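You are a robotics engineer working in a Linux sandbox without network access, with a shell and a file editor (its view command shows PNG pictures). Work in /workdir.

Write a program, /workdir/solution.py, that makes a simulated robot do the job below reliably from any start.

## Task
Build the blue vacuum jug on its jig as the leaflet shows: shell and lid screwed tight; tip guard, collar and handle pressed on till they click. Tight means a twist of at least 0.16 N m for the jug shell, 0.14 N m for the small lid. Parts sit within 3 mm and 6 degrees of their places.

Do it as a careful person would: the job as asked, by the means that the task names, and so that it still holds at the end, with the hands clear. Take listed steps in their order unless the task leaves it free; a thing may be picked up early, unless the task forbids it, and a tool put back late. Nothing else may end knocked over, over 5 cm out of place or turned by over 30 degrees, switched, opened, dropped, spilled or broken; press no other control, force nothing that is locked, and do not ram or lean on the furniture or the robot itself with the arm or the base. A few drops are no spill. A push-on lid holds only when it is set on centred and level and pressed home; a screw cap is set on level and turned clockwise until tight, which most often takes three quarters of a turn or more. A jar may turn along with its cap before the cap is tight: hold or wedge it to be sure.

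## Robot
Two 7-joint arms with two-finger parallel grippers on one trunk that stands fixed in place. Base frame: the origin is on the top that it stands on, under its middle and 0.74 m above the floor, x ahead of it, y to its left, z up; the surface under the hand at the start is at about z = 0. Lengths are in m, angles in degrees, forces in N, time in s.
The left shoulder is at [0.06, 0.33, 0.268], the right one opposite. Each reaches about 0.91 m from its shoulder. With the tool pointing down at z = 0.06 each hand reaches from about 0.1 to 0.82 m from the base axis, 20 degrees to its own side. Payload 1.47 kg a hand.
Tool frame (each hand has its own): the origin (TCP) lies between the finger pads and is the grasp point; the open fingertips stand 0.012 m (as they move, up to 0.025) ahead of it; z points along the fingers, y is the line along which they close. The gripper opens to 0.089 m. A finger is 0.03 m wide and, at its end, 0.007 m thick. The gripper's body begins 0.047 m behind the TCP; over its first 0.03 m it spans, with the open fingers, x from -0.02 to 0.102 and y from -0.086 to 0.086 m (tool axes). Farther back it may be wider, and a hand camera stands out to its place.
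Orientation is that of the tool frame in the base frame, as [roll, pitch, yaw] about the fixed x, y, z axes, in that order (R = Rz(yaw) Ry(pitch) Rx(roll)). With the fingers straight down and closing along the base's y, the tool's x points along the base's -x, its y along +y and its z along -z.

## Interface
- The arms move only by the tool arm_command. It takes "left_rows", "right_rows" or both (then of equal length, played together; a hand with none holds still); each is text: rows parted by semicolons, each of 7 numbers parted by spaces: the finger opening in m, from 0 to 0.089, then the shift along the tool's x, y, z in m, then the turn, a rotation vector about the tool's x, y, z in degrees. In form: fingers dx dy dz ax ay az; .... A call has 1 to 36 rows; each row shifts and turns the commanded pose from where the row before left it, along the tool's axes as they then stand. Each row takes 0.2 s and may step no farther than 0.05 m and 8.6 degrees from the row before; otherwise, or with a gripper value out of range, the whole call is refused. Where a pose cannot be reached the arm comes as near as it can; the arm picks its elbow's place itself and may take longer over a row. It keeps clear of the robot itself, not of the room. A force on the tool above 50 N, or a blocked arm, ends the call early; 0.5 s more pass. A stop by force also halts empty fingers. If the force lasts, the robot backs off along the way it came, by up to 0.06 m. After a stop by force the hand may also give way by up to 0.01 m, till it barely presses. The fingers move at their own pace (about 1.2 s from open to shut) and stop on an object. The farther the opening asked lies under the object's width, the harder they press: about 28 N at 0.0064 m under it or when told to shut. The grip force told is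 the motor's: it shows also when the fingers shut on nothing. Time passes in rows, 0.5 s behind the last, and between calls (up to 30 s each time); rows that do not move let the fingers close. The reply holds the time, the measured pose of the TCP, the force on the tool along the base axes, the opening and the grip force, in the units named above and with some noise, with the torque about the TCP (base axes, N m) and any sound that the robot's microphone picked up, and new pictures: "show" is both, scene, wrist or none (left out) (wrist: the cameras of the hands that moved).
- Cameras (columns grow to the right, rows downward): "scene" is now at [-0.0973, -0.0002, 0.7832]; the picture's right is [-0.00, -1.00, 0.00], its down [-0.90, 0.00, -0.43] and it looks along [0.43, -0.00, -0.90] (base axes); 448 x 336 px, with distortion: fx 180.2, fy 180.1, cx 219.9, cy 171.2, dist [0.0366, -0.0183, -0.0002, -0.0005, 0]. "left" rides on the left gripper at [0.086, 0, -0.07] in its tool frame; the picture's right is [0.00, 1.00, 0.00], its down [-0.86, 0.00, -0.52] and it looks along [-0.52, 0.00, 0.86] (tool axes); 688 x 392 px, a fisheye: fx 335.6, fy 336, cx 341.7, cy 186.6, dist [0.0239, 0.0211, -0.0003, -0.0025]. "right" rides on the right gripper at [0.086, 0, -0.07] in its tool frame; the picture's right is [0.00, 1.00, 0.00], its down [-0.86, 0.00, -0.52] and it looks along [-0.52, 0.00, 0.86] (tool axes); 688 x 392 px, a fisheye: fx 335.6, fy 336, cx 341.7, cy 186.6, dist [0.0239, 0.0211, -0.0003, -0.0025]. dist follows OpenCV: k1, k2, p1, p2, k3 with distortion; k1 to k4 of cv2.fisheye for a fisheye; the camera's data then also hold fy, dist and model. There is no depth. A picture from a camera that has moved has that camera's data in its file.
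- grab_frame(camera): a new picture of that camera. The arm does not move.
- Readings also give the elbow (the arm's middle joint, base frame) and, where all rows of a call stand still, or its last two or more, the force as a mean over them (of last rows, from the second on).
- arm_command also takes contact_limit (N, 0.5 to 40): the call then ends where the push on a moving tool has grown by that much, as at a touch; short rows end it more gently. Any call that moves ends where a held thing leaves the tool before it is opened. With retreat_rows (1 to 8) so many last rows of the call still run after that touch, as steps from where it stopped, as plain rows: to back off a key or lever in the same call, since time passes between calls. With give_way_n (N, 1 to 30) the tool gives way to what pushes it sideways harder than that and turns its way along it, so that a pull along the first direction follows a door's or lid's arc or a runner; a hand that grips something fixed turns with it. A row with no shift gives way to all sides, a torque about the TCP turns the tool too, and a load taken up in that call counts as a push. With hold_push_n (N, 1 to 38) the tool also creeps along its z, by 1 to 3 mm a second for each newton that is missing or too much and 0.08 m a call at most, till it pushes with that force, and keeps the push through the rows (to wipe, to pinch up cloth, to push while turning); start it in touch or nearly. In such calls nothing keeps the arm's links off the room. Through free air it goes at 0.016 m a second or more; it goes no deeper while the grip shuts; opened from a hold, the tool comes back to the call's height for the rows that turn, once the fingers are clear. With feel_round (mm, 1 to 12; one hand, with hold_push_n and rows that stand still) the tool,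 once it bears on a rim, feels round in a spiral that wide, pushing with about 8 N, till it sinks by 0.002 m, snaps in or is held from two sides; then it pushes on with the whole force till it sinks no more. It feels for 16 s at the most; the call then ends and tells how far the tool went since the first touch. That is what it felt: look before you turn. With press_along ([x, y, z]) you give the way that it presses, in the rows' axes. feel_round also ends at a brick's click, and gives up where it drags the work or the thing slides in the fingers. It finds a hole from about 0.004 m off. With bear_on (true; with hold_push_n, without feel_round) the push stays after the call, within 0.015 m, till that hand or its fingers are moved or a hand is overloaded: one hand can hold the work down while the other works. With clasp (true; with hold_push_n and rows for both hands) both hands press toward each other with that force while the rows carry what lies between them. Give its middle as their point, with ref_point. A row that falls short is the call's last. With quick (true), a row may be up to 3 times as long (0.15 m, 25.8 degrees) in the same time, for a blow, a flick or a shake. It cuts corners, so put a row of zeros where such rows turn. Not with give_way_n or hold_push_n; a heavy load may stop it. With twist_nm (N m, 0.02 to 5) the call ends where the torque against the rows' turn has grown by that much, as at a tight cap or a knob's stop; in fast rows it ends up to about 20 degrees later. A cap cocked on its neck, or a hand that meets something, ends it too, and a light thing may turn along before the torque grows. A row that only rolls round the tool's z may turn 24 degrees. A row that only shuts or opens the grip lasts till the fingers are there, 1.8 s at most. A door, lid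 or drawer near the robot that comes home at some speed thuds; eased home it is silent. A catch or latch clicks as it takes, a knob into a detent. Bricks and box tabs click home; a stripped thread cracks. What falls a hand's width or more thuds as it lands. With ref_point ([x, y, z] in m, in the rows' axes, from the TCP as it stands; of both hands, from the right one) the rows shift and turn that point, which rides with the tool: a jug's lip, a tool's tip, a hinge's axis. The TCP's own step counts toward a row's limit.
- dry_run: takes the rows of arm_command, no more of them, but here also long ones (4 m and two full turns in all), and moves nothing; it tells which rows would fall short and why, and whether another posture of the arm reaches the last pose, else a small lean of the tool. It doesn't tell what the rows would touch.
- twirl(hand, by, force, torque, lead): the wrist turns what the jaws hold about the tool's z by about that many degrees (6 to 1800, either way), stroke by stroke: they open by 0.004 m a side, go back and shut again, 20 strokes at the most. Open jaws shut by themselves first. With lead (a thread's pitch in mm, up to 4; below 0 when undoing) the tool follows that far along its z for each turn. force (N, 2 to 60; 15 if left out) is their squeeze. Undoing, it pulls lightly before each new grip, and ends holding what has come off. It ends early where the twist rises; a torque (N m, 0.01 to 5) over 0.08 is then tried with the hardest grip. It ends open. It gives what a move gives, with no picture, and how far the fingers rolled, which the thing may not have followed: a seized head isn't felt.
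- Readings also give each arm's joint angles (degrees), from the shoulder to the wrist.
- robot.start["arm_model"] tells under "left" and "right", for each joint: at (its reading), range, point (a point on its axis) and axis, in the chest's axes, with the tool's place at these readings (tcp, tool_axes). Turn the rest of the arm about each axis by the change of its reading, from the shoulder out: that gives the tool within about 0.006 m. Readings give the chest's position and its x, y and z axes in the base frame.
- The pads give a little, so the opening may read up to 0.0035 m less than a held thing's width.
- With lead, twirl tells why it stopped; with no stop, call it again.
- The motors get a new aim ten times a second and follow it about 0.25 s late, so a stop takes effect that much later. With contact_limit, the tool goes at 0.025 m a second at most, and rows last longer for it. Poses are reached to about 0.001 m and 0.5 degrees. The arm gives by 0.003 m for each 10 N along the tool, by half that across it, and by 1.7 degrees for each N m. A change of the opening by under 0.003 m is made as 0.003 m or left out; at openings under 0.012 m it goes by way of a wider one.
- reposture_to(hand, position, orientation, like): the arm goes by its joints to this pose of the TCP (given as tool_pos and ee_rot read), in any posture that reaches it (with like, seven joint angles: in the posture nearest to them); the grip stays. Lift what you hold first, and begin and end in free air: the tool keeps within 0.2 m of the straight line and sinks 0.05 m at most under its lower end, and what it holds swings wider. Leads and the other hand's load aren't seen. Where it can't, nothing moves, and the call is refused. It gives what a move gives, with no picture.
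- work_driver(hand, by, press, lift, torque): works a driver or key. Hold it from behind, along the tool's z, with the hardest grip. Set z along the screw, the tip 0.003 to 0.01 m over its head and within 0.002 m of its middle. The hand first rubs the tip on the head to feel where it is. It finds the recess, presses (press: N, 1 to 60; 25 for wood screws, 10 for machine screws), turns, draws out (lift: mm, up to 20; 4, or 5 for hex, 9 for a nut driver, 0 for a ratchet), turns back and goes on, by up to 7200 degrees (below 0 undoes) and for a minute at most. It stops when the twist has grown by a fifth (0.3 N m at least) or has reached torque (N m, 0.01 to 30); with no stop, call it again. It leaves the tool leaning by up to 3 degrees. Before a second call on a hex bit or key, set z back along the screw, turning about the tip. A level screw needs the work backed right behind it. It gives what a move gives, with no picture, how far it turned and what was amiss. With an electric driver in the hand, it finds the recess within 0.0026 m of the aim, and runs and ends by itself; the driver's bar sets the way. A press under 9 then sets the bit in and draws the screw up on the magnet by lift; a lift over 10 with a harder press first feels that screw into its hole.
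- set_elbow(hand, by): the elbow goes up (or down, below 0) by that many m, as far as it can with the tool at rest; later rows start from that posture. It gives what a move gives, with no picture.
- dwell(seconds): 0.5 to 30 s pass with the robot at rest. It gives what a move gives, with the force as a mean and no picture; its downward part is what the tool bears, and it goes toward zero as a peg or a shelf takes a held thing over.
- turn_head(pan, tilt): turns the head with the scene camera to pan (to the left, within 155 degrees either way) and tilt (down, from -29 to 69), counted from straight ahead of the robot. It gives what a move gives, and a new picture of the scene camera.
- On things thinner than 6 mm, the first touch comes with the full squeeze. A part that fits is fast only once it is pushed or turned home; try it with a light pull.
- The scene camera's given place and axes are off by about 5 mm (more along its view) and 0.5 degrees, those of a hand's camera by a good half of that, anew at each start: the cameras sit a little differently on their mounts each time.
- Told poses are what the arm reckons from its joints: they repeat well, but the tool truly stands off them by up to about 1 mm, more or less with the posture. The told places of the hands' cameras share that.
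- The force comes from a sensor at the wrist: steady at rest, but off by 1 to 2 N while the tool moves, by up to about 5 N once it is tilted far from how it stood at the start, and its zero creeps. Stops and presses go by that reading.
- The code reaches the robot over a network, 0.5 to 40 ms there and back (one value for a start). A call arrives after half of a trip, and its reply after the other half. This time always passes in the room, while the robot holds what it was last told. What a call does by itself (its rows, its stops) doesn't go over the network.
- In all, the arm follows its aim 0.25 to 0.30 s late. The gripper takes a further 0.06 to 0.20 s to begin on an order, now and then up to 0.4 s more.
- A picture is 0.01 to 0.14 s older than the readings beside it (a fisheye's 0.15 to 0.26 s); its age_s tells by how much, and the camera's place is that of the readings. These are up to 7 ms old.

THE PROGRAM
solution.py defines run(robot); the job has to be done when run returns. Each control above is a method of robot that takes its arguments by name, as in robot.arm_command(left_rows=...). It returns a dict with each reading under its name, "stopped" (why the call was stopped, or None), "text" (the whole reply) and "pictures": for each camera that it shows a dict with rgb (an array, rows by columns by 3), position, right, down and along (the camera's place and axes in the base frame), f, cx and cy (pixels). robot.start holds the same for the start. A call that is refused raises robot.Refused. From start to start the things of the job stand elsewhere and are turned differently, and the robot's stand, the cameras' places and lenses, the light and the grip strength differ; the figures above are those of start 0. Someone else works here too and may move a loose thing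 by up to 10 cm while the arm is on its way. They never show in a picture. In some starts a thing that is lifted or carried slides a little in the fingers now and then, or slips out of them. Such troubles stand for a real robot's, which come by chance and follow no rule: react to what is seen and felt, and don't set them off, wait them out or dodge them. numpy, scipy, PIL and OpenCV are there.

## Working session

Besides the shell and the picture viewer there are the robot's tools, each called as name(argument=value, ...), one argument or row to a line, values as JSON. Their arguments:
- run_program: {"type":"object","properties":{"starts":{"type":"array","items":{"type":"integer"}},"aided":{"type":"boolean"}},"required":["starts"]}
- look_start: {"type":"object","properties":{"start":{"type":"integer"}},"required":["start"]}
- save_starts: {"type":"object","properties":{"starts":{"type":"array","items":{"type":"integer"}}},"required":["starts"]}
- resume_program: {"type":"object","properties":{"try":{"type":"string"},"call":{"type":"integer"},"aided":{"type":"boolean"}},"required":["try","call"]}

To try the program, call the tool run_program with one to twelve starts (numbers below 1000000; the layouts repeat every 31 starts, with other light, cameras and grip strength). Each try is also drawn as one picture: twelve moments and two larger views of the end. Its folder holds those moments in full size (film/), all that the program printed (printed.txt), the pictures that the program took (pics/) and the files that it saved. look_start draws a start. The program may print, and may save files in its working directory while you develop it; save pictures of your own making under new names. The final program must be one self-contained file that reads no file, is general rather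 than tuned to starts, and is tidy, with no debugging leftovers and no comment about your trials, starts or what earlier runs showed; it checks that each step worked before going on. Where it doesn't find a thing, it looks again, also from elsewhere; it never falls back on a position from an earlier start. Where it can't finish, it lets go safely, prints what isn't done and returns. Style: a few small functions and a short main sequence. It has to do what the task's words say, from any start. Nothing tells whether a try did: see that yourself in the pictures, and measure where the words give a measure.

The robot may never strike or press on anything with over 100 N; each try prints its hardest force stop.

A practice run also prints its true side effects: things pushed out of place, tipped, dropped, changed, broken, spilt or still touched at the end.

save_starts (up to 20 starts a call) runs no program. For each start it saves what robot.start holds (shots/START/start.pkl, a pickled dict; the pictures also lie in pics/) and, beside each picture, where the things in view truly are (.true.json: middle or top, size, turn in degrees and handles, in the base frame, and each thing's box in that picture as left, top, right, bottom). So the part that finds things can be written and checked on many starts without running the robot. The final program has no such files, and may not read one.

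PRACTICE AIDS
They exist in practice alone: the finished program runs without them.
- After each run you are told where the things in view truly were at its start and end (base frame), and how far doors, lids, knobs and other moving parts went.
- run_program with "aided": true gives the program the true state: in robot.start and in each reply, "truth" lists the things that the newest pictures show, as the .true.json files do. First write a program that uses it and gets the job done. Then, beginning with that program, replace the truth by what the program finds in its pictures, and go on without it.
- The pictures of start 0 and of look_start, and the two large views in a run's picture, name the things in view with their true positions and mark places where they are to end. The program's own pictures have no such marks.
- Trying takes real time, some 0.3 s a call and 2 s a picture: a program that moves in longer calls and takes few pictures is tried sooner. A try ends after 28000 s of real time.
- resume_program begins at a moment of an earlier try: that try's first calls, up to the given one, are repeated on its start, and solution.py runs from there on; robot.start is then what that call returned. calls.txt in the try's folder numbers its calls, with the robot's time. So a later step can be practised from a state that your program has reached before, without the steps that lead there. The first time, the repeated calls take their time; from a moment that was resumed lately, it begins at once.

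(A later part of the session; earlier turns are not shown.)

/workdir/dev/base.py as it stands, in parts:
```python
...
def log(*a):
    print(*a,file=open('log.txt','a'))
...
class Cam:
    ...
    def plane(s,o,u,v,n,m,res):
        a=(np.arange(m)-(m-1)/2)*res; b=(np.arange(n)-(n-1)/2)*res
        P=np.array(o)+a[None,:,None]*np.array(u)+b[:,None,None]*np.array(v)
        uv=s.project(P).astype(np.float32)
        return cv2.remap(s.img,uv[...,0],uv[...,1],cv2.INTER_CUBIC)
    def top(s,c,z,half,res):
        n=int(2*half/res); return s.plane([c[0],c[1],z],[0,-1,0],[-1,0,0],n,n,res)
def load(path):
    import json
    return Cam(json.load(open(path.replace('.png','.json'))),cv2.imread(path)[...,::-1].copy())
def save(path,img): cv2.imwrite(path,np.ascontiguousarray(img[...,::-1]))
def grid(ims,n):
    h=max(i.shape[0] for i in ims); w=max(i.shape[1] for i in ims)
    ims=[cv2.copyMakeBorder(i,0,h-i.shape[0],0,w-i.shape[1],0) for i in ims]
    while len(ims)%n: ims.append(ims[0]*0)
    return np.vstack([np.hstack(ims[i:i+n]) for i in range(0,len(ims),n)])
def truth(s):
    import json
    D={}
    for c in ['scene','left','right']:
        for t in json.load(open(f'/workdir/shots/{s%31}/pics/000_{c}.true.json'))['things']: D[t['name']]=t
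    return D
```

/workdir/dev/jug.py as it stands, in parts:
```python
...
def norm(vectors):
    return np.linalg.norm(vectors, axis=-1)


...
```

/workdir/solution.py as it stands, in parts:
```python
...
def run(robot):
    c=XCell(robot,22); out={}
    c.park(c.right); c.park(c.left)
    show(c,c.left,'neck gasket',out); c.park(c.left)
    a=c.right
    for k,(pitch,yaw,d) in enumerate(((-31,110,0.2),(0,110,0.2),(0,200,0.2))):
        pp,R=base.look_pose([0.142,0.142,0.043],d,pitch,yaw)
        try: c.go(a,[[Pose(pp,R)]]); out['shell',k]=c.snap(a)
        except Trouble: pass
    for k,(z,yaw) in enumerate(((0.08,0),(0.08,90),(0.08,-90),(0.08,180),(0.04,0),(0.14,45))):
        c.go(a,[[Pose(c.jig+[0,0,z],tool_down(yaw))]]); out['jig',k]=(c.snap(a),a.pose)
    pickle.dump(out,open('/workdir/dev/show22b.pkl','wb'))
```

View /workdir/m1.png

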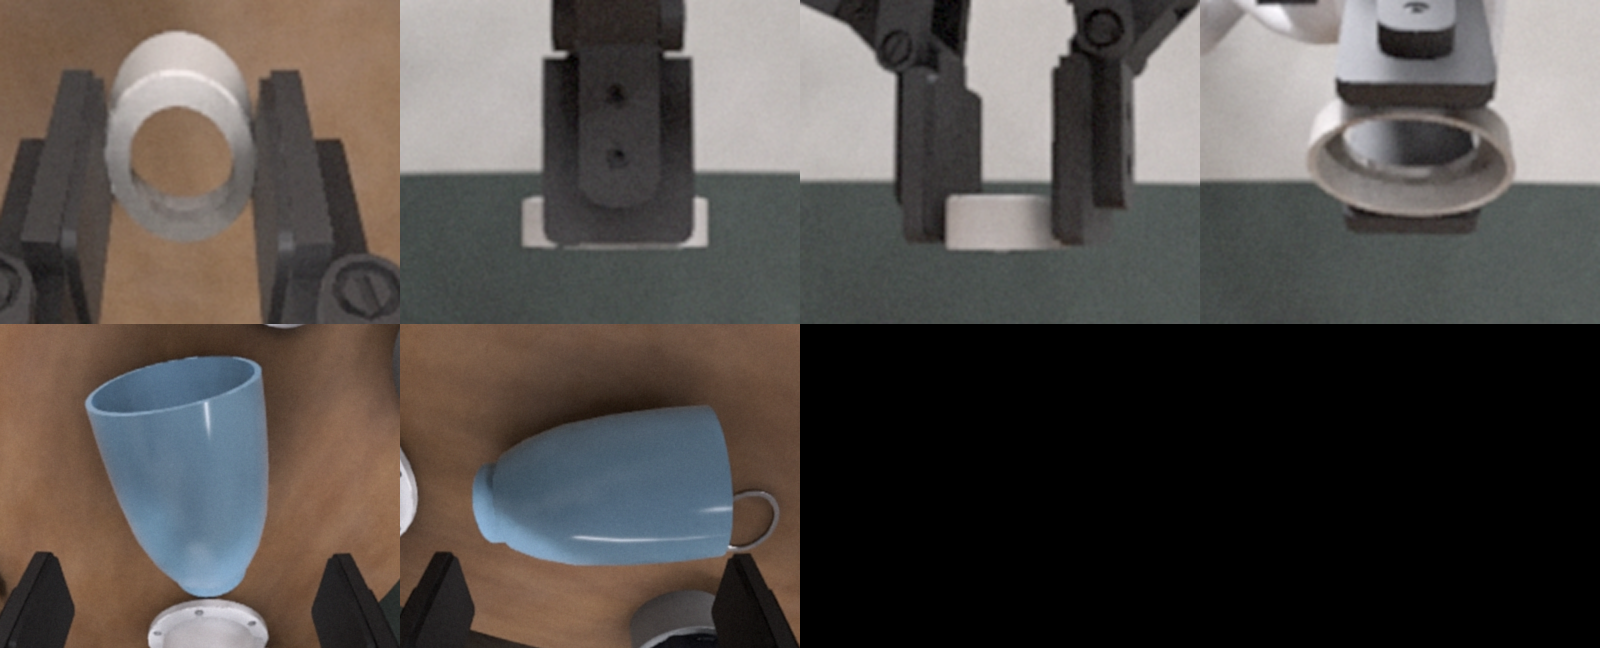

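```bash
cd /workdir
python3 - <<'E'
import sys,pickle,glob; sys.path.insert(0,'dev')
from jug import *
from base import *
o=pickle.load(open('dev/show22b.pkl','rb'))
ims=[]
for k in (0,3):
    c=Cam(o['jig',k][0]); im=c.top([0.28,-0.09],0.008,0.09,0.0003).copy()
    for a in range(-90,91,10):
        u=int(round(299.5+a/0.3)); cv2.line(im,(u,295),(u,305),(0,255,0)); cv2.line(im,(295,u),(305,u),(0,255,0))
        if a%20==0: cv2.putText(im,str(a),(u-8,320),0,0.35,(255,0,0))
    ims.append(im)
save('m1.png',grid(ims,2))
for f in sorted(glob.glob('runs/005_start26/pics/*right.png'))[::4]+sorted(glob.glob('runs/005_start26/pics/*left.png'))[::4]:
    im=cv2.imread(f)[:200,::].reshape(-1,3)+1.; print(f[-13:],np.median(np.log(im[:,2]/im[:,1])).round(2),np.median(np.log(im[:,0]/im[:,1])).round(2),np.median(im[:,1]),end=' | ')
E
```

```text
000_right.png -0.02 -0.04 88.0 | 097_right.png -0.02 -0.03 94.0 | 111_right.png -0.02 -0.03 104.0 | 127_right.png -0.01 -0.07 82.0 | 143_right.png -0.03 -0.03 106.0 | /000_left.png 0.29 -0.21 82.0 | /019_left.png 0.29 -0.22 99.0 | /037_left.png 0.3 -0.23 84.0 | /053_left.png 0.0 0.11 24.0 | /069_left.png 0.3 -0.24 73.0 | 
```

View /workdir/m1.png

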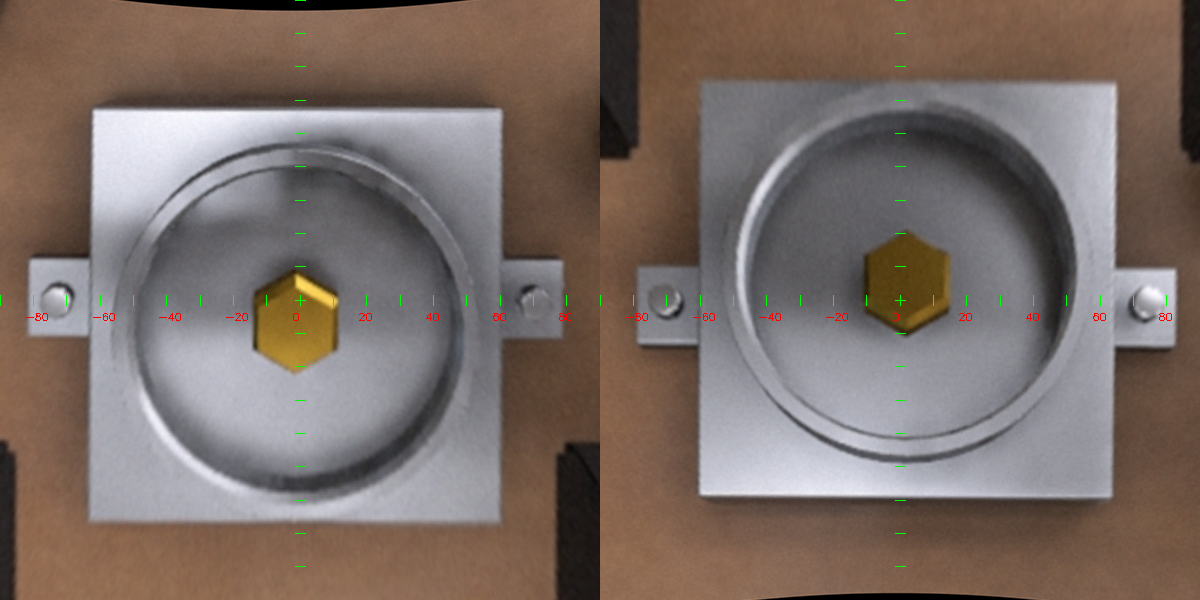

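```bash
cd /workdir; ls; ls src dev runs; cat build.sh; cat src/1_geometry.py
```

```text
build.sh
dev
m1.png
pics
runs
shots
solution.py
src
start0
tab.py
tab2.py
dev:
__pycache__
base.py
close26.pkl
exp.py
hand.pkl
jug.py
kin.py
reach.py
show10.pkl
show22.pkl
show22b.pkl

runs:
002_start1
004_start19
005_start26
006_start7
007_start7
008_start22
009_start10
010_start22
011_start53

src:
1_geometry.py
4_arms.py
cat /workdir/src/*.py > /workdir/dev/jug.py
import itertools
import math
from dataclasses import dataclass, field

import cv2
import numpy as np
from scipy.sparse.csgraph import dijkstra
from scipy.spatial.transform import Rotation

MM = 0.001
UP = np.array([0.0, 0.0, 1.0])
OPEN = 0.089


class Trouble(Exception):
    """A step did not work out; the message says what was seen or felt."""


# ---------------------------------------------------------------- geometry

def turn(axis, degrees):
    return Rotation.from_euler(axis, degrees, degrees=True).as_matrix()


def tool_down(yaw, lean=0.0):
    """Fingers down, camera toward `yaw`; with `lean` the fingers point away from the camera's side."""
    return turn("z", yaw) @ turn("y", lean) @ np.diag([1.0, -1.0, -1.0])


def heading(vector):
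    return math.degrees(math.atan2(vector[1], vector[0]))


def wrap(degrees):
    return (degrees + 180.0) % 360.0 - 180.0


def norm(vectors):
    return np.linalg.norm(vectors, axis=-1)


@dataclass
class Pose:
    p: np.ndarray
    R: np.ndarray = field(default_factory=lambda: np.eye(3))

    def __post_init__(self):
        self.p = np.array(self.p, float)

    def __matmul__(self, other):
        return Pose(self.p + self.R @ other.p, self.R @ other.R)

    def inverse(self):
        return Pose(-self.R.T @ self.p, self.R.T)

    def apply(self, points):
        return np.asarray(points) @ self.R.T + self.p

    def shifted(self, by):
        return Pose(self.p + by, self.R)

    def spun(self, degrees, about):
        """Turned about the vertical through the point `about`."""
        spin = turn("z", degrees)
        return Pose(about + spin @ (self.p - about), spin @ self.R)

    @property
    def yaw(self):
        return heading(self.R[:, 0])

    @property
    def tilt(self):
        return math.degrees(math.acos(np.clip(self.R[2, 2], -1, 1)))


def cylinder(pose, radius, low, high):
    """Distance function of a cylinder along the z axis of `pose`."""
    def distance(points):
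        local = (points - pose.p) @ pose.R
        side = np.hypot(local[..., 0], local[..., 1]) - radius
        end = np.maximum(low - local[..., 2], local[..., 2] - high)
        return np.where((side > 0) & (end > 0), np.hypot(side, end), np.maximum(side, end))
    return distance


def polyhedron(pose, faces):
    """Distance function of the solid behind faces given as (normal x, y, z, offset)."""
    faces = np.array(faces, float)
    return lambda points: ((points - pose.p) @ pose.R @ faces[:, :3].T - faces[:, 3]).max(-1)
```

```bash
cd /workdir; cat src/4_arms.py; cat dev/exp.py; cat dev/base.py
```

```text
# ---------------------------------------------------------------- arms

POSTURES = np.array([[-0.7 * swing, -10, swing, 130, 0, 55, 0] for swing in (0, -30, 30, -60, 60)], float)


def finger_reach(opening):
    """How far the fingertips stand ahead of the TCP; the jaws swing on 55 mm links."""
    return math.sqrt(0.055 ** 2 - (opening / 2 - 0.009) ** 2) - 0.030


def hand_balls(opening):
    """Balls (x, y, z, radius; tool frame) that cover the hand, the 18 of the pads first."""
    tip, half = finger_reach(opening), opening / 2
    balls = [(x, s * (half + r), tip - back, r) for s in (-1, 1) for x in (-0.011, 0, 0.011)
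             for back, r in ((0.004, 0.004), (0.016, 0.006), (0.030, 0.007))]
    for s in (-1, 1):
        balls += [(0, s * (half + 0.014), tip - 0.047, 0.014), (0, s * (half + 0.030), tip - 0.070, 0.013)]
        balls += [(x, s * 0.042, -0.059, 0.013) for x in (-0.015, 0.015)]
        balls += [(0, s * 0.022, z, 0.034) for z in (-0.080, -0.120)]
    balls += [(-0.04, 0, -0.098, 0.026), (0.055, 0, -0.105, 0.015), (0.088, 0, -0.080, 0.024)]
    balls += [(0, 0, z, 0.046) for z in (-0.170, -0.215, -0.255)]
    return np.array(balls)


class Chain:
    """Kinematics of one arm, for many postures at a time (joint angles in degrees)."""

    def __init__(self, model, chest):
        self.zero, self.range = np.array(model["at"]), np.array(model["range"])
        self.points = np.array(model["point"] + [model["tcp"]]) + chest
        self.axes = np.array(model["axis"]) / norm(model["axis"])[:, None]
        self.tool = np.array(model["tool_axes"]).T

    def forward(self, q):
        """Tool places and axes, and the joints' places and axes."""
        R, p = np.tile(np.eye(3), (len(q), 1, 1)), np.tile(self.points[0], (len(q), 1))
        places, axes = [], []
        for i, angle in enumerate(np.radians(q - self.zero).T[..., None, None]):
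            places.append(p)
            axes.append(R @ self.axes[i])
            cross = np.cross(np.eye(3), self.axes[i])
            R = R @ (np.eye(3) + np.sin(angle) * cross + (1 - np.cos(angle)) * (cross @ cross))
            p = p + R @ (self.points[i + 1] - self.points[i])
        return p, R @ self.tool, np.stack(places, 1), np.stack(axes, 1)

    def solve(self, poses, seeds, steps=25):
        """Postures near the seeds that reach the poses, and which of them do. Joint 3 stays as seeded."""
        goal_p, goal_R = np.array([g.p for g in poses]), np.array([g.R for g in poses])
        q = np.array(seeds, float)
        for _ in range(steps):
            p, R, places, axes = self.forward(q)
            error = np.hstack([goal_p - p, 0.3 * Rotation.from_matrix(goal_R @ R.transpose(0, 2, 1)).as_rotvec()])
            J = np.concatenate([np.cross(axes, p[:, None] - places), 0.3 * axes], 2)
            J[:, 2] = 0
            step = (J @ np.linalg.solve(J.transpose(0, 2, 1) @ J + 1e-4 * np.eye(6), error[..., None]))[..., 0]
            q += np.degrees(step) * np.minimum(1, 0.6 / (abs(step).max(1, keepdims=True) + 1e-9))
            q[:, ::2] = wrap(q[:, ::2])
        return q, (norm(error) < 0.5 * MM) & (self.slack(q) > 1)

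    def slack(self, q):
        return np.minimum(q - self.range[:, 0], self.range[:, 1] - q).min(1)

    def balls(self, q, hand):
        """Centres of balls that cover hand, wrist, forearm, elbow and upper arm, and their radii."""
        p, R, places, axes = self.forward(q)
        shoulder, elbow, wrist = places[:, 1], places[:, 3], places[:, 4]
        along = np.sign(((elbow - wrist) * axes[:, 4]).sum(1, keepdims=True)) * axes[:, 4]
        links = [wrist + k * along for k in (0, 0.08, 0.16, 0.24)]
        links += [elbow + k * axes[:, 3] for k in (-0.07, 0, 0.07)]
        links += [shoulder + k * (places[:, 2] - shoulder) for k in (0.65, 0.35)]
        centres = np.concatenate([p[:, None] + hand[:, :3] @ R.transpose(0, 2, 1), np.stack(links, 1)], 1)
        return centres, np.append(hand[:, 3], [0.062] * len(links))


class Arm:
    """One arm: its readings, straight moves of the tool and planned moves by the joints."""

    def __init__(self, cell, side):
        self.cell, self.side = cell, side
        self.chain = Chain(cell.robot.start["arm_model"][side], cell.robot.start["chest position"])
        self.shoulder = self.chain.points[0]
        self.outward = 1 if side == "left" else -1
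        self.opening = OPEN
        self.load = np.zeros((0, 4))
        self.mount = Pose([0, 0, 0])

    def reading(self, name):
        return self.cell.readings[f"{self.side}_{name}"]

    @property
    def pose(self):
        return Pose(self.reading("tool_pos"), turn("xyz", self.reading("ee_rot")))

    @property
    def joints(self):
        return np.array(self.reading("joint angles"))

    @property
    def width(self):
        return self.reading("grip_width")

    def rows(self, rows, **options):
        text = "; ".join(" ".join(f"{v:.5f}" for v in (self.opening, *row)) for row in rows)
        return self.cell.call("arm_command", **{f"{self.side}_rows": text}, **options)

    def fingers(self, opening):
        self.opening = float(np.clip(opening, 0, OPEN))
        return self.rows([np.zeros(6)] * 2)

    def move(self, goal, step=0.03, twist=8.0, **options):
        """Move the tool along a straight line."""
        now = self.pose
        spin = Rotation.from_matrix(now.R.T @ goal.R).as_rotvec(degrees=True)
        count = int(np.clip(math.ceil(max(norm(goal.p - now.p) / step, norm(spin) / twist)), 1, 36))
        axes = now.R @ Rotation.from_rotvec(np.outer(range(count), spin) / count, degrees=True).as_matrix()
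        return self.rows([[*((goal.p - now.p) @ R / count), *(spin / count)] for R in axes], **options)

    def settle(self, goal, within=0.4 * MM):
        """Work off the joints' play with short corrections."""
        for _ in range(4):
            if norm(goal.p - self.pose.p) > within:
                self.move(goal)

    def room(self, q, solids, opening=None):
        """For each posture, the least gap to the solids, the bench and the robot itself."""
        hand = np.vstack([hand_balls(self.width if opening is None else opening), self.load])
        centres, radii = self.chain.balls(q, hand)
        gaps = np.min([solid(centres) for solid in solids], 0) - radii
        above = (centres[..., 2] - radii)[:, 18:len(hand) - len(self.load)]
        column = cylinder(Pose(self.shoulder), 0.050, -0.3, 0.05)(centres[:, :len(hand) + 2]) - radii[:len(hand) + 2]
        other = self.cell.other(self)
        others, other_radii = other.chain.balls(other.joints[None], hand_balls(OPEN)[18:])
        between = norm(centres[:, 18:, None] - others[0]) - radii[18:, None] - other_radii
        return np.min([gaps.min(1), above.min(1), column.min(1) - 0.005, between.min((1, 2)) - 0.02], 0)

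    def options(self, ways, solids, opening=None):
        """Rank the postures in which the arm can go each way (a list of tool poses) without a touch.

        Returns (cost, index of the way, posture at its first pose), the cheapest first."""
        index = np.repeat(np.arange(len(ways)), len(POSTURES))
        wrists = np.array([way[0].p - 0.25 * way[0].R[:, 2] for way in ways])[index] - self.shoulder
        q = np.tile(POSTURES, (len(ways), 1))
        q[:, 0] -= self.outward * np.degrees(np.arctan2(wrists[:, 1], wrists[:, 0]))
        cost, first = abs(q[:, 2]) / 60, None
        for k in range(len(ways[0])):
            before = q
            q, good = self.chain.solve([ways[i][k] for i in index], q, steps=12 if k else 35)
            gap = self.room(q, solids, opening)
            good &= (gap > 0) & ((k == 0) | (abs(q - before).max(1) < 70))
            cost = cost + (np.maximum(0, 1 - gap / 0.025) ** 2 * 8 + np.maximum(0, 1 - self.chain.slack(q) / 25) * 2
                           + np.maximum(0, 1 - q[:, 3] / 60) * 4 + abs(q[:, 6]) / 200)
            first = (first if k else q)[good]
            q, cost, index = q[good], cost[good], index[good]
            if not len(q):
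                return []
        return [(cost[i], index[i], first[i]) for i in np.argsort(cost)]

    def route(self, goal, solids):
        """Postures to pass on a clear way to the posture `goal`, or None."""
        ends = np.array([self.joints, goal])
        places, axes = self.chain.forward(ends)[:2]
        poses, seeds = [], []
        for q, p, R, rise, out in [(*end, *by) for end in zip(ends, places, axes)
                                   for by in itertools.product((0.05, 0.11, 0.18, 0.26), (-0.08, 0, 0.1))]:
            away = (p - self.shoulder) * [1, 1, 0]
            poses.append(Pose(p + rise * UP + out * away / norm(away), R))
            seeds.append(q)
        vias, good = self.chain.solve(poses, seeds, steps=15)
        rests = [[pan, lift, 0, 115 - lift, 0, 65 + 2 * lift, 0] for pan in (0, 30, 60) for lift in (-5, 10)]
        rests = np.array(rests) + np.outer([1] * len(rests), [0, -25, 0, 0, 0, 0, ends[:, 6].mean()])
        nodes = np.vstack([ends, vias[good], rests])
        gaps = self.room(nodes, solids)
        nodes, gaps = nodes[(gaps > 0.015) | (np.arange(len(nodes)) < 2)], gaps[:2]
        lengths = norm((nodes[:, None] - nodes) * [1, 1, 1, 1, 0.4, 0.6, 0.2]) + 25
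        clear = set()
        while True:
            total, before = dijkstra(lengths, indices=0, return_predecessors=True)
            if total[1] > 1e4:
                return None
            path = [1]
            while path[0]:
                path.insert(0, before[path[0]])
            for a, b in set(zip(path, path[1:])) - clear:
                t = np.linspace(0, 1, 5 + int(abs(nodes[a] - nodes[b]).max() / 2))
                wanted = np.interp(t, [0, 0.3, 0.7, 1], [min(0.02, gaps[0] - 0.003) if a == 0 else 0.012, 0.02,
                                                         0.02, min(0.02, gaps[1] - 0.003) if b == 1 else 0.012])
                if (self.room(nodes[a] + np.outer(t, nodes[b] - nodes[a]), solids) >= wanted).all():
                    clear.add((a, b))
                else:
                    lengths[a, b] = 1e5
            if clear.issuperset(zip(path, path[1:])):
                return nodes[path[1:]]

    def travel(self, goal, solids):
        """Go by the joints to the posture `goal`; tells whether it got there."""
        path = self.route(goal, solids)
        for q in [] if path is None else path:
            p, R = self.chain.forward(q[None])[:2]
            try:
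                reply = self.cell.call("reposture_to", hand=self.side, position=p[0].tolist(), like=q.tolist(),
                                       orientation=Rotation.from_matrix(R[0]).as_euler("xyz", degrees=True).tolist())
            except self.cell.robot.Refused:
                return False
            if reply["stopped"]:
                return False
        return path is not None

import sys,pickle,time,json
from jug import *
import base
from base import log,truth
np.set_printoptions(precision=4,suppress=True,linewidth=150)
class XCell:
    def __init__(s,robot,st):
        s.robot=robot; s.readings=dict(robot.start); s.arms=[Arm(s,'left'),Arm(s,'right')]; s.left,s.right=s.arms
        s.T=truth(st); h=s.T['jug handle']['centre']; s.jig=np.array([h[0]-0.135,h[1]+0.261,0])
        s.gone=set()
    def other(s,a): return s.arms[a is s.arms[0]]
    def call(s,name,**kw):
        r=getattr(s.robot,name)(**kw); s.readings.update(r)
        h=kw.get('hand') or ('left' if 'left_rows' in kw else 'right')
        extra=[l for l in r['text'].split('\n') if not l.startswith(('t:','left','right','chest','head','stops so'))]
        if name!='grab_frame': log(name,{k:v for k,v in kw.items() if not k.endswith('rows') and k not in('like','position','orientation','hand')},h[0],r.get('t'),r.get(h+'_tool_pos'),r.get(h+'_ee_rot'),'F',r.get(h+'_force'),'M',r.get(h+'_moment'),'w',r.get(h+'_grip_width'),r.get(h+'_gripper_force'),extra or '')
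        return r
    def snap(s,a): return s.robot.grab_frame(camera=a.side)['pictures'][a.side]
    def solids(s,skip=()):
        out=[polyhedron(Pose([0,0,0]),[(0,-1,0,-(s.jig[1]+0.63))]),cylinder(Pose([-0.01,0,0]),0.06,0,0.9),cylinder(Pose(s.jig),0.08,0,0.012),cylinder(Pose(s.jig+[0.125,0.27,0]),0.043,0,0.03)]
        for n,t in s.T.items():
            if n in skip or n in s.gone: continue
            c=np.array(t['centre']); sz=t['size']
            if n=='leaflet': out.append(polyhedron(Pose([c[0]-0.0965,c[1],0]),[(-0.87,0,0.5,0),(1,0,0,0.193),(0,1,0,0.21),(0,-1,0,0.21),(0,0,1,0.265)]))
            elif t['tilt']: out.append(cylinder(Pose([c[0],c[1],0]),0.075,0,0.088))
            else: out.append(cylinder(Pose([c[0],c[1],0]),sz[0]/2,0,t['foot_top_z'][1]))
        return out
    def go(s,a,ways,skip=(),opening=None):
        t=time.time(); o=a.options(ways,s.solids(skip),opening)
        for cost,i,q in o[:6]:
            if a.travel(q,s.solids(skip)): log('go',round(cost,2),i,q.round(),round(time.time()-t,1)); return ways[i]
        log('NO WAY',len(o)); raise Trouble('no way')
    def park(s,a): s.go(a,[[Pose([0.33,0.36*a.outward,0.36],tool_down(0))]])
import numpy as np, cv2, math
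from scipy.spatial.transform import Rotation as Rot

def rpy(a): return Rot.from_euler('xyz', a, degrees=True).as_matrix()
def rz(a): return Rot.from_euler('z', a, degrees=True).as_matrix()
def ry(a): return Rot.from_euler('y', a, degrees=True).as_matrix()
def rx(a): return Rot.from_euler('x', a, degrees=True).as_matrix()
DOWN = np.array([[-1.,0,0],[0,1,0],[0,0,-1]])
def log(*a):
    print(*a,file=open('log.txt','a'))
class Bot:
    def __init__(s, robot):
        s.r=robot; s.last=robot.start; s.grip={h:robot.start[h+'_grip_width'] for h in('left','right')}
    def pose(s,h):
        return np.array(s.last[h+'_tool_pos']), rpy(s.last[h+'_ee_rot'])
    def call(s,name,**kw):
        r=getattr(s.r,name)(**kw)
        s.last={**s.last,**r}
        if r.get('stopped'): print('STOP',name,r['stopped'])
        return r
    def rows(s,h,pos,R,g=None,step=0.045,ang=8,n=None):
        p0,R0=s.pose(h)
        if g is not None: s.grip[h]=g
        d=np.array(pos)-p0; w=Rot.from_matrix(R0.T@R).as_rotvec(degrees=True)
        n=n or max(1,math.ceil(np.linalg.norm(d)/step),math.ceil(np.linalg.norm(w)/ang))
        out=[];Rc=R0
        for i in range(n):
            out.append([s.grip[h],*(Rc.T@d/n),*(w/n)])
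            Rc=Rc@Rot.from_rotvec(w/n,degrees=True).as_matrix()
        return out
    def send(s,h,rows,**kw):
        txt='; '.join(' '.join(f'{v:.5f}' for v in r) for r in rows)
        return s.call('arm_command',**{h+'_rows':txt},**kw)
    def move(s,h,pos,R=None,g=None,step=0.045,ang=8,n=None,**kw):
        if R is None: R=s.pose(h)[1]
        rows=s.rows(h,pos,R,g,step,ang,n)
        while rows:
            r=s.send(h,rows[:36],**kw); rows=rows[36:]
            if r.get('stopped'): break
        p,Rm=s.pose(h)
        log(h,'->',np.round(pos,4),'err mm',np.round((p-pos)*1000,1),'deg',round(np.linalg.norm(Rot.from_matrix(Rm.T@R).as_rotvec(degrees=True)),2),'q',s.last[h+'_joint angles'],'F',s.last[h+'_force'],'t',s.last['t'])
        return r
    def snap(s,cam):
        return s.r.grab_frame(camera=cam)['pictures'][cam]
CAM_P=np.array([0.086,0,-0.07])
CAM_R=np.array([[0,1,0],[-0.857,0,-0.516],[-0.516,0,0.857]]).T
def look_pose(target,dist,pitch,yaw=0):
    """tool pose so the camera looks at target from dist; pitch: tool tilt"""
    R=rz(yaw)@ry(-pitch)@DOWN
    along=R@CAM_R[:,2]
    c=np.array(target)-along*dist
    return c-R@CAM_P,R

class Cam:
    def __init__(s,d,img=None):
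        s.p=np.array(d['position'],float); R=np.array([d['right'],d['down'],d['along']],float).T
        u,_,v=np.linalg.svd(R); s.R=u@v
        s.f=np.array([d['f'],d['fy']]); s.c=np.array([d['cx'],d['cy']]); s.k=np.array(d['dist'],float); s.fish=d['model']=='fisheye'
        s.img=d.get('rgb') if img is None else img
    def project(s,P):
        q=(np.asarray(P,float)-s.p)@s.R
        if s.fish:
            r=np.hypot(q[...,0],q[...,1])+1e-12; t=np.arctan2(r,q[...,2]); t2=t*t; k=s.k
            d=t*(1+t2*(k[0]+t2*(k[1]+t2*(k[2]+t2*k[3]))))
            return q[...,:2]*(d/r)[...,None]*s.f+s.c
        x=q[...,:2]/q[...,2:]; r2=(x*x).sum(-1,keepdims=True); k=s.k
        return x*(1+k[0]*r2+k[1]*r2*r2)*s.f+s.c
    def ray(s,uv):
        x=(np.asarray(uv,float)-s.c)/s.f; d=np.linalg.norm(x,axis=-1)+1e-12; t=d.copy(); k=s.k
        for _ in range(12):
            t2=t*t
            t=d/((1+t2*(k[0]+t2*(k[1]+t2*(k[2]+t2*k[3])))) if s.fish else (1+k[0]*t2+k[1]*t2*t2))
        if not s.fish: t=np.arctan(t)
        q=np.concatenate([x*(np.sin(t)/d)[...,None],np.cos(t)[...,None]],-1)
        return q@s.R.T
    def hit(s,uv,z):
        r=s.ray(uv); return s.p+r*((z-s.p[2])/r[...,2:])
    def plane(s,o,u,v,n,m,res):
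        a=(np.arange(m)-(m-1)/2)*res; b=(np.arange(n)-(n-1)/2)*res
        P=np.array(o)+a[None,:,None]*np.array(u)+b[:,None,None]*np.array(v)
        uv=s.project(P).astype(np.float32)
        return cv2.remap(s.img,uv[...,0],uv[...,1],cv2.INTER_CUBIC)
    def top(s,c,z,half,res):
        n=int(2*half/res); return s.plane([c[0],c[1],z],[0,-1,0],[-1,0,0],n,n,res)
def load(path):
    import json
    return Cam(json.load(open(path.replace('.png','.json'))),cv2.imread(path)[...,::-1].copy())
def save(path,img): cv2.imwrite(path,np.ascontiguousarray(img[...,::-1]))
def grid(ims,n):
    h=max(i.shape[0] for i in ims); w=max(i.shape[1] for i in ims)
    ims=[cv2.copyMakeBorder(i,0,h-i.shape[0],0,w-i.shape[1],0) for i in ims]
    while len(ims)%n: ims.append(ims[0]*0)
    return np.vstack([np.hstack(ims[i:i+n]) for i in range(0,len(ims),n)])
def truth(s):
    import json
    D={}
    for c in ['scene','left','right']:
        for t in json.load(open(f'/workdir/shots/{s%31}/pics/000_{c}.true.json'))['things']: D[t['name']]=t
    return D
```

```bash
cd /workdir; ls pics start0/pics shots/26 shots/26/pics; cat shots/26/pics/000_scene.true.json | head -c 5000; cat solution.py
```

```text
pics:

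shots/26:
pics
start.pkl

shots/26/pics:
000_left.json
000_left.png
000_left.true.json
000_right.json
000_right.png
000_right.true.json
000_scene.json
000_scene.png
000_scene.true.json

start0/pics:
000_left.json
000_left.png
000_right.json
000_right.png
000_scene.json
000_scene.png
{"time_s": 0.0, "things": [{"name": "small base cap", "centre": [0.095, 0.125, 0.01], "size": [0.087, 0.087, 0.02], "yaw": -117.0, "tilt": 0, "foot_top_z": [0.0, 0.02], "box": [178, 194, 201, 216]}, {"name": "rubber cushion", "centre": [0.176, 0.354, 0.006], "size": [0.036, 0.036, 0.012], "yaw": -30.0, "tilt": 0, "foot_top_z": [0.0, 0.012], "box": [131, 179, 141, 188]}, {"name": "glass liner", "centre": [0.405, 0.28, 0.072], "size": [0.07, 0.07, 0.136], "yaw": -90.0, "tilt": 0, "foot_top_z": [0.005, 0.14], "box": [149, 115, 169, 141]}, {"name": "neck gasket", "centre": [0.28, 0.372, 0.006], "size": [0.044, 0.044, 0.011], "yaw": -160.0, "tilt": 0, "foot_top_z": [0.0, 0.011], "box": [132, 156, 143, 166]}, {"name": "trim ring", "centre": [0.125, -0.051, 0.002], "size": [0.061, 0.061, 0.005], "yaw": -100.0, "tilt": 0, "foot_top_z": [0.0, 0.005], "box": [227, 192, 241, 208]}, {"name": "short strainer", "centre": [0.137, -0.207, 0.021], "size": [0.042, 0.042, 0.042], "yaw": -161.0, "tilt": 0, "foot_top_z": [0.0, 0.042], "box": [270, 190, 280, 202]}, {"name": "tip guard", "centre": [0.421, 0.127, 0.006], "size": [0.015, 0.015, 0.011], "yaw": 21.0, "tilt": 0, "foot_top_z": [0.0, 0.011]}, {"name": "jug shell", "centre": [0.332, 0.153, 0.068], "size": [0.088, 0.088, 0.136], "yaw": -115.0, "tilt": 0, "foot_top_z": [0.0, 0.136], "box": [176, 131, 198, 161]}, {"name": "spout collar", "centre": [0.416, -0.13, 0.018], "size": [0.086, 0.06, 0.035], "yaw": -127.0, "tilt": 0, "foot_top_z": [0.0, 0.035], "box":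 [244, 130, 261, 145]}, {"name": "jug handle", "centre": [0.415, -0.251, 0.064], "size": [0.054, 0.015, 0.099], "yaw": 90.0, "tilt": 0, "foot_top_z": [0.015, 0.114], "box": [279, 124, 290, 140]}, {"name": "small lid", "centre": [0.235, -0.145, 0.016], "size": [0.073, 0.059, 0.032], "yaw": 105.0, "tilt": 0, "foot_top_z": [0.0, 0.032], "box": [248, 167, 266, 181]}, {"name": "leaflet", "centre": [0.584, 0.035, 0.133], "size": [0.42, 0.193, 0.265], "yaw": -90.0, "tilt": 0, "foot_top_z": [0.0, 0.265], "box": [163, 48, 268, 126]}]}import sys; sys.path.insert(0,'/workdir/dev')
from exp import *
G={'small base cap':(0.089,0.079,0.010),'rubber cushion':(0.055,0.036,0.003),'tip guard':(0.035,0.015,0.004),'neck gasket':(0.06,0.044,0.003),'glass liner':(0.06,0.038,0.122),
'spout collar':(0.08,0.058,0.018),'jug handle':(0.04,0.015,0.1),'small lid':(0.08,0.059,0.017),'trim ring':(0.08,0.061,0.001),'short strainer':(0.06,0.042,0.03),'jug shell':(0.075,0.05,0.124)}
def show(c,a,n,out):
    op,w,z=G[n]; t=c.T[n]; b=c.other(a)
    p=np.array([*t['centre'][:2],z+finger_reach(w)]); yaws=range(0,360,20)
    if n in('spout collar','jug handle','small lid'):
        yaws=[t['yaw'],t['yaw']+180]; p+=turn('z',t['yaw'])@[{'spout collar':-0.001,'jug handle':0.01,'small lid':0.007}[n],0,0]
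    a.fingers(op)
    way=c.go(a,[[Pose(p+[0,0,0.06],tool_down(y)),Pose(p,tool_down(y))] for y in yaws],[n],op); q=a.joints
    out[n,'hover']=(c.snap(a),a.pose)
    a.move(way[1].shifted(0.004*UP)); a.settle(way[1]); [a.fingers(x) for x in (0.040,0.036,0.032,0.028)]; held=a.pose; wd=a.width
    a.move(way[0].shifted(0.07*UP)); out[n,'hand']=(c.snap(a),a.pose,held,wd)
    for yw in (0,70):
        s=Pose([0.33,c.jig[1]+0.05*a.outward,0.33],tool_down(yw*a.outward))
        if yw==0:
            c.go(a,[[s]],[n])
            mid=s.p-(p[2]-t['centre'][2])*UP
            pp,R=base.look_pose(mid,0.2 if t['size'][2]>0.09 else 0.16,59,90*a.outward)
            c.go(b,[[Pose(pp-[0,0.08*a.outward,-0.04],base.rz(90*a.outward)@base.ry(-30)@base.DOWN)]]); b.move(Pose(pp,R))
        else: a.move(s)
        out[n,'side',yw]=(c.snap(b),a.pose,held)
    a.move(Pose(s.p+[0,0,0.01],turn('x',-45*a.outward)@tool_down(0)))
    out[n,'under']=(c.snap(b),a.pose,held)
    a.move(Pose(s.p+[0,0.03*a.outward,0],tool_down(0))); b.move(Pose(pp-[0,0.08*a.outward,-0.04],base.rz(90*a.outward)@base.ry(-30)@base.DOWN)); c.park(b)
    c.go(a,[[way[0].shifted(0.07*UP)]],[n]); a.move(held.shifted(0.003*UP)); a.move(held); a.fingers(op); a.move(way[0])
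def run(robot):
    c=XCell(robot,22); out={}
    c.park(c.right); c.park(c.left)
    show(c,c.left,'neck gasket',out); c.park(c.left)
    a=c.right
    for k,(pitch,yaw,d) in enumerate(((-31,110,0.2),(0,110,0.2),(0,200,0.2))):
        pp,R=base.look_pose([0.142,0.142,0.043],d,pitch,yaw)
        try: c.go(a,[[Pose(pp,R)]]); out['shell',k]=c.snap(a)
        except Trouble: pass
    for k,(z,yaw) in enumerate(((0.08,0),(0.08,90),(0.08,-90),(0.08,180),(0.04,0),(0.14,45))):
        c.go(a,[[Pose(c.jig+[0,0,z],tool_down(yaw))]]); out['jig',k]=(c.snap(a),a.pose)
    pickle.dump(out,open('/workdir/dev/show22b.pkl','wb'))
```

View /workdir/start0/pics/000_scene.png

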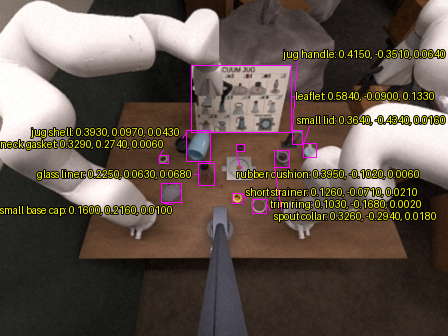

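View /workdir/start0/pics/000_left.png

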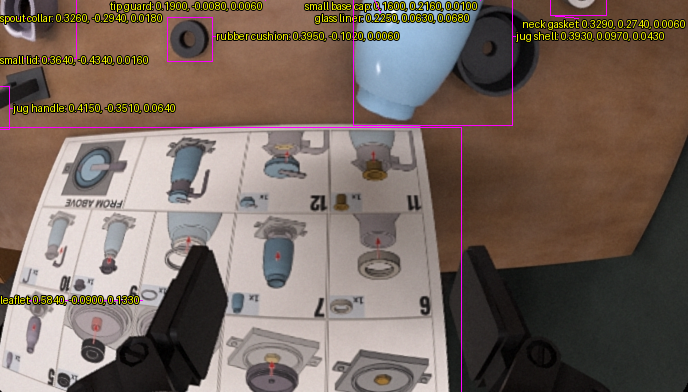

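```bash
cd /workdir; cat > /tmp/v.py <<'E'
import sys; sys.path.insert(0,'/workdir/dev')
from exp import *
D=pickle.load(open('dev/close26.pkl','rb')); print(list(D.keys())[:40])
for f in ('show10','show22','show22b'):
    print(list(pickle.load(open(f'dev/{f}.pkl','rb')).keys()))
E
python3 /tmp/v.py
```

```text
['small base cap', 'neck gasket', 'rubber cushion', 'tip guard', 'jug shell', 'glass liner', 'jig', 'spout collar', 'jug handle', 'small lid', 'trim ring', 'short strainer']
[('spout collar', 'hover'), ('spout collar', 'hand'), ('spout collar', 'side', 0), ('spout collar', 'side', 70), ('spout collar', 'under'), ('jug handle', 'hover'), ('jug handle', 'hand'), ('jug handle', 'side', 0), ('jug handle', 'side', 70), ('jug handle', 'under'), ('small lid', 'hover'), ('small lid', 'hand'), ('small lid', 'side', 0), ('small lid', 'side', 70), ('small lid', 'under')]
[('small base cap', 'hover'), ('small base cap', 'hand'), ('small base cap', 'side', 0), ('small base cap', 'side', 70), ('small base cap', 'under'), ('tip guard', 'hover'), ('tip guard', 'hand'), ('tip guard', 'side', 0), ('tip guard', 'side', 70), ('tip guard', 'under'), ('neck gasket', 'hover'), ('neck gasket', 'hand'), ('neck gasket', 'side', 0), ('neck gasket', 'side', 70), ('neck gasket', 'under'), ('glass liner', 'hover'), ('glass liner', 'hand'), ('glass liner', 'side', 0), ('glass liner', 'side', 70), ('glass liner', 'under'), ('rubber cushion', 'hover'), ('rubber cushion', 'hand'), ('rubber cushion', 'side', 0), ('rubber cushion', 'side', 70), ('rubber cushion', 'under'), ('short strainer', 'hover'), ('short strainer', 'hand'), ('short strainer', 'side', 0), ('short strainer', 'side', 70), ('short strainer', 'under'), ('trim ring', 'hover'), ('trim ring', 'hand'), ('trim ring', 'side', 0), ('trim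 ring', 'side', 70), ('trim ring', 'under')]
[('neck gasket', 'hover'), ('neck gasket', 'hand'), ('neck gasket', 'side', 0), ('neck gasket', 'side', 70), ('neck gasket', 'under'), ('shell', 1), ('shell', 2), ('jig', 0), ('jig', 1), ('jig', 2), ('jig', 3), ('jig', 4), ('jig', 5)]
```

```bash
cd /workdir; cat > /tmp/v.py <<'E'
import sys; sys.path.insert(0,'/workdir/dev')
from exp import *
from base import *
D=pickle.load(open('dev/close26.pkl','rb'))
T=truth(26); ims=[]
for n,v in D.items():
    p=v[0]; p=p[0] if isinstance(p,tuple) else p
    c=Cam(p); t=T.get(n,{'centre':[0.28,0.01,0.01],'size':[.12,.12,.01]})
    m=np.array(t['centre']); d=m-c.p; d/=np.linalg.norm(d); u=np.cross(d,[0,0,1]); u/=np.linalg.norm(u); w=np.cross(d,u)
    h=max(t['size'])*0.75+0.005
    ims.append(c.plane(m,u,w,300,300,2*h/300))
save('m1.png',grid(ims,4))
E
python3 /tmp/v.py
```

```text
(no output)
```

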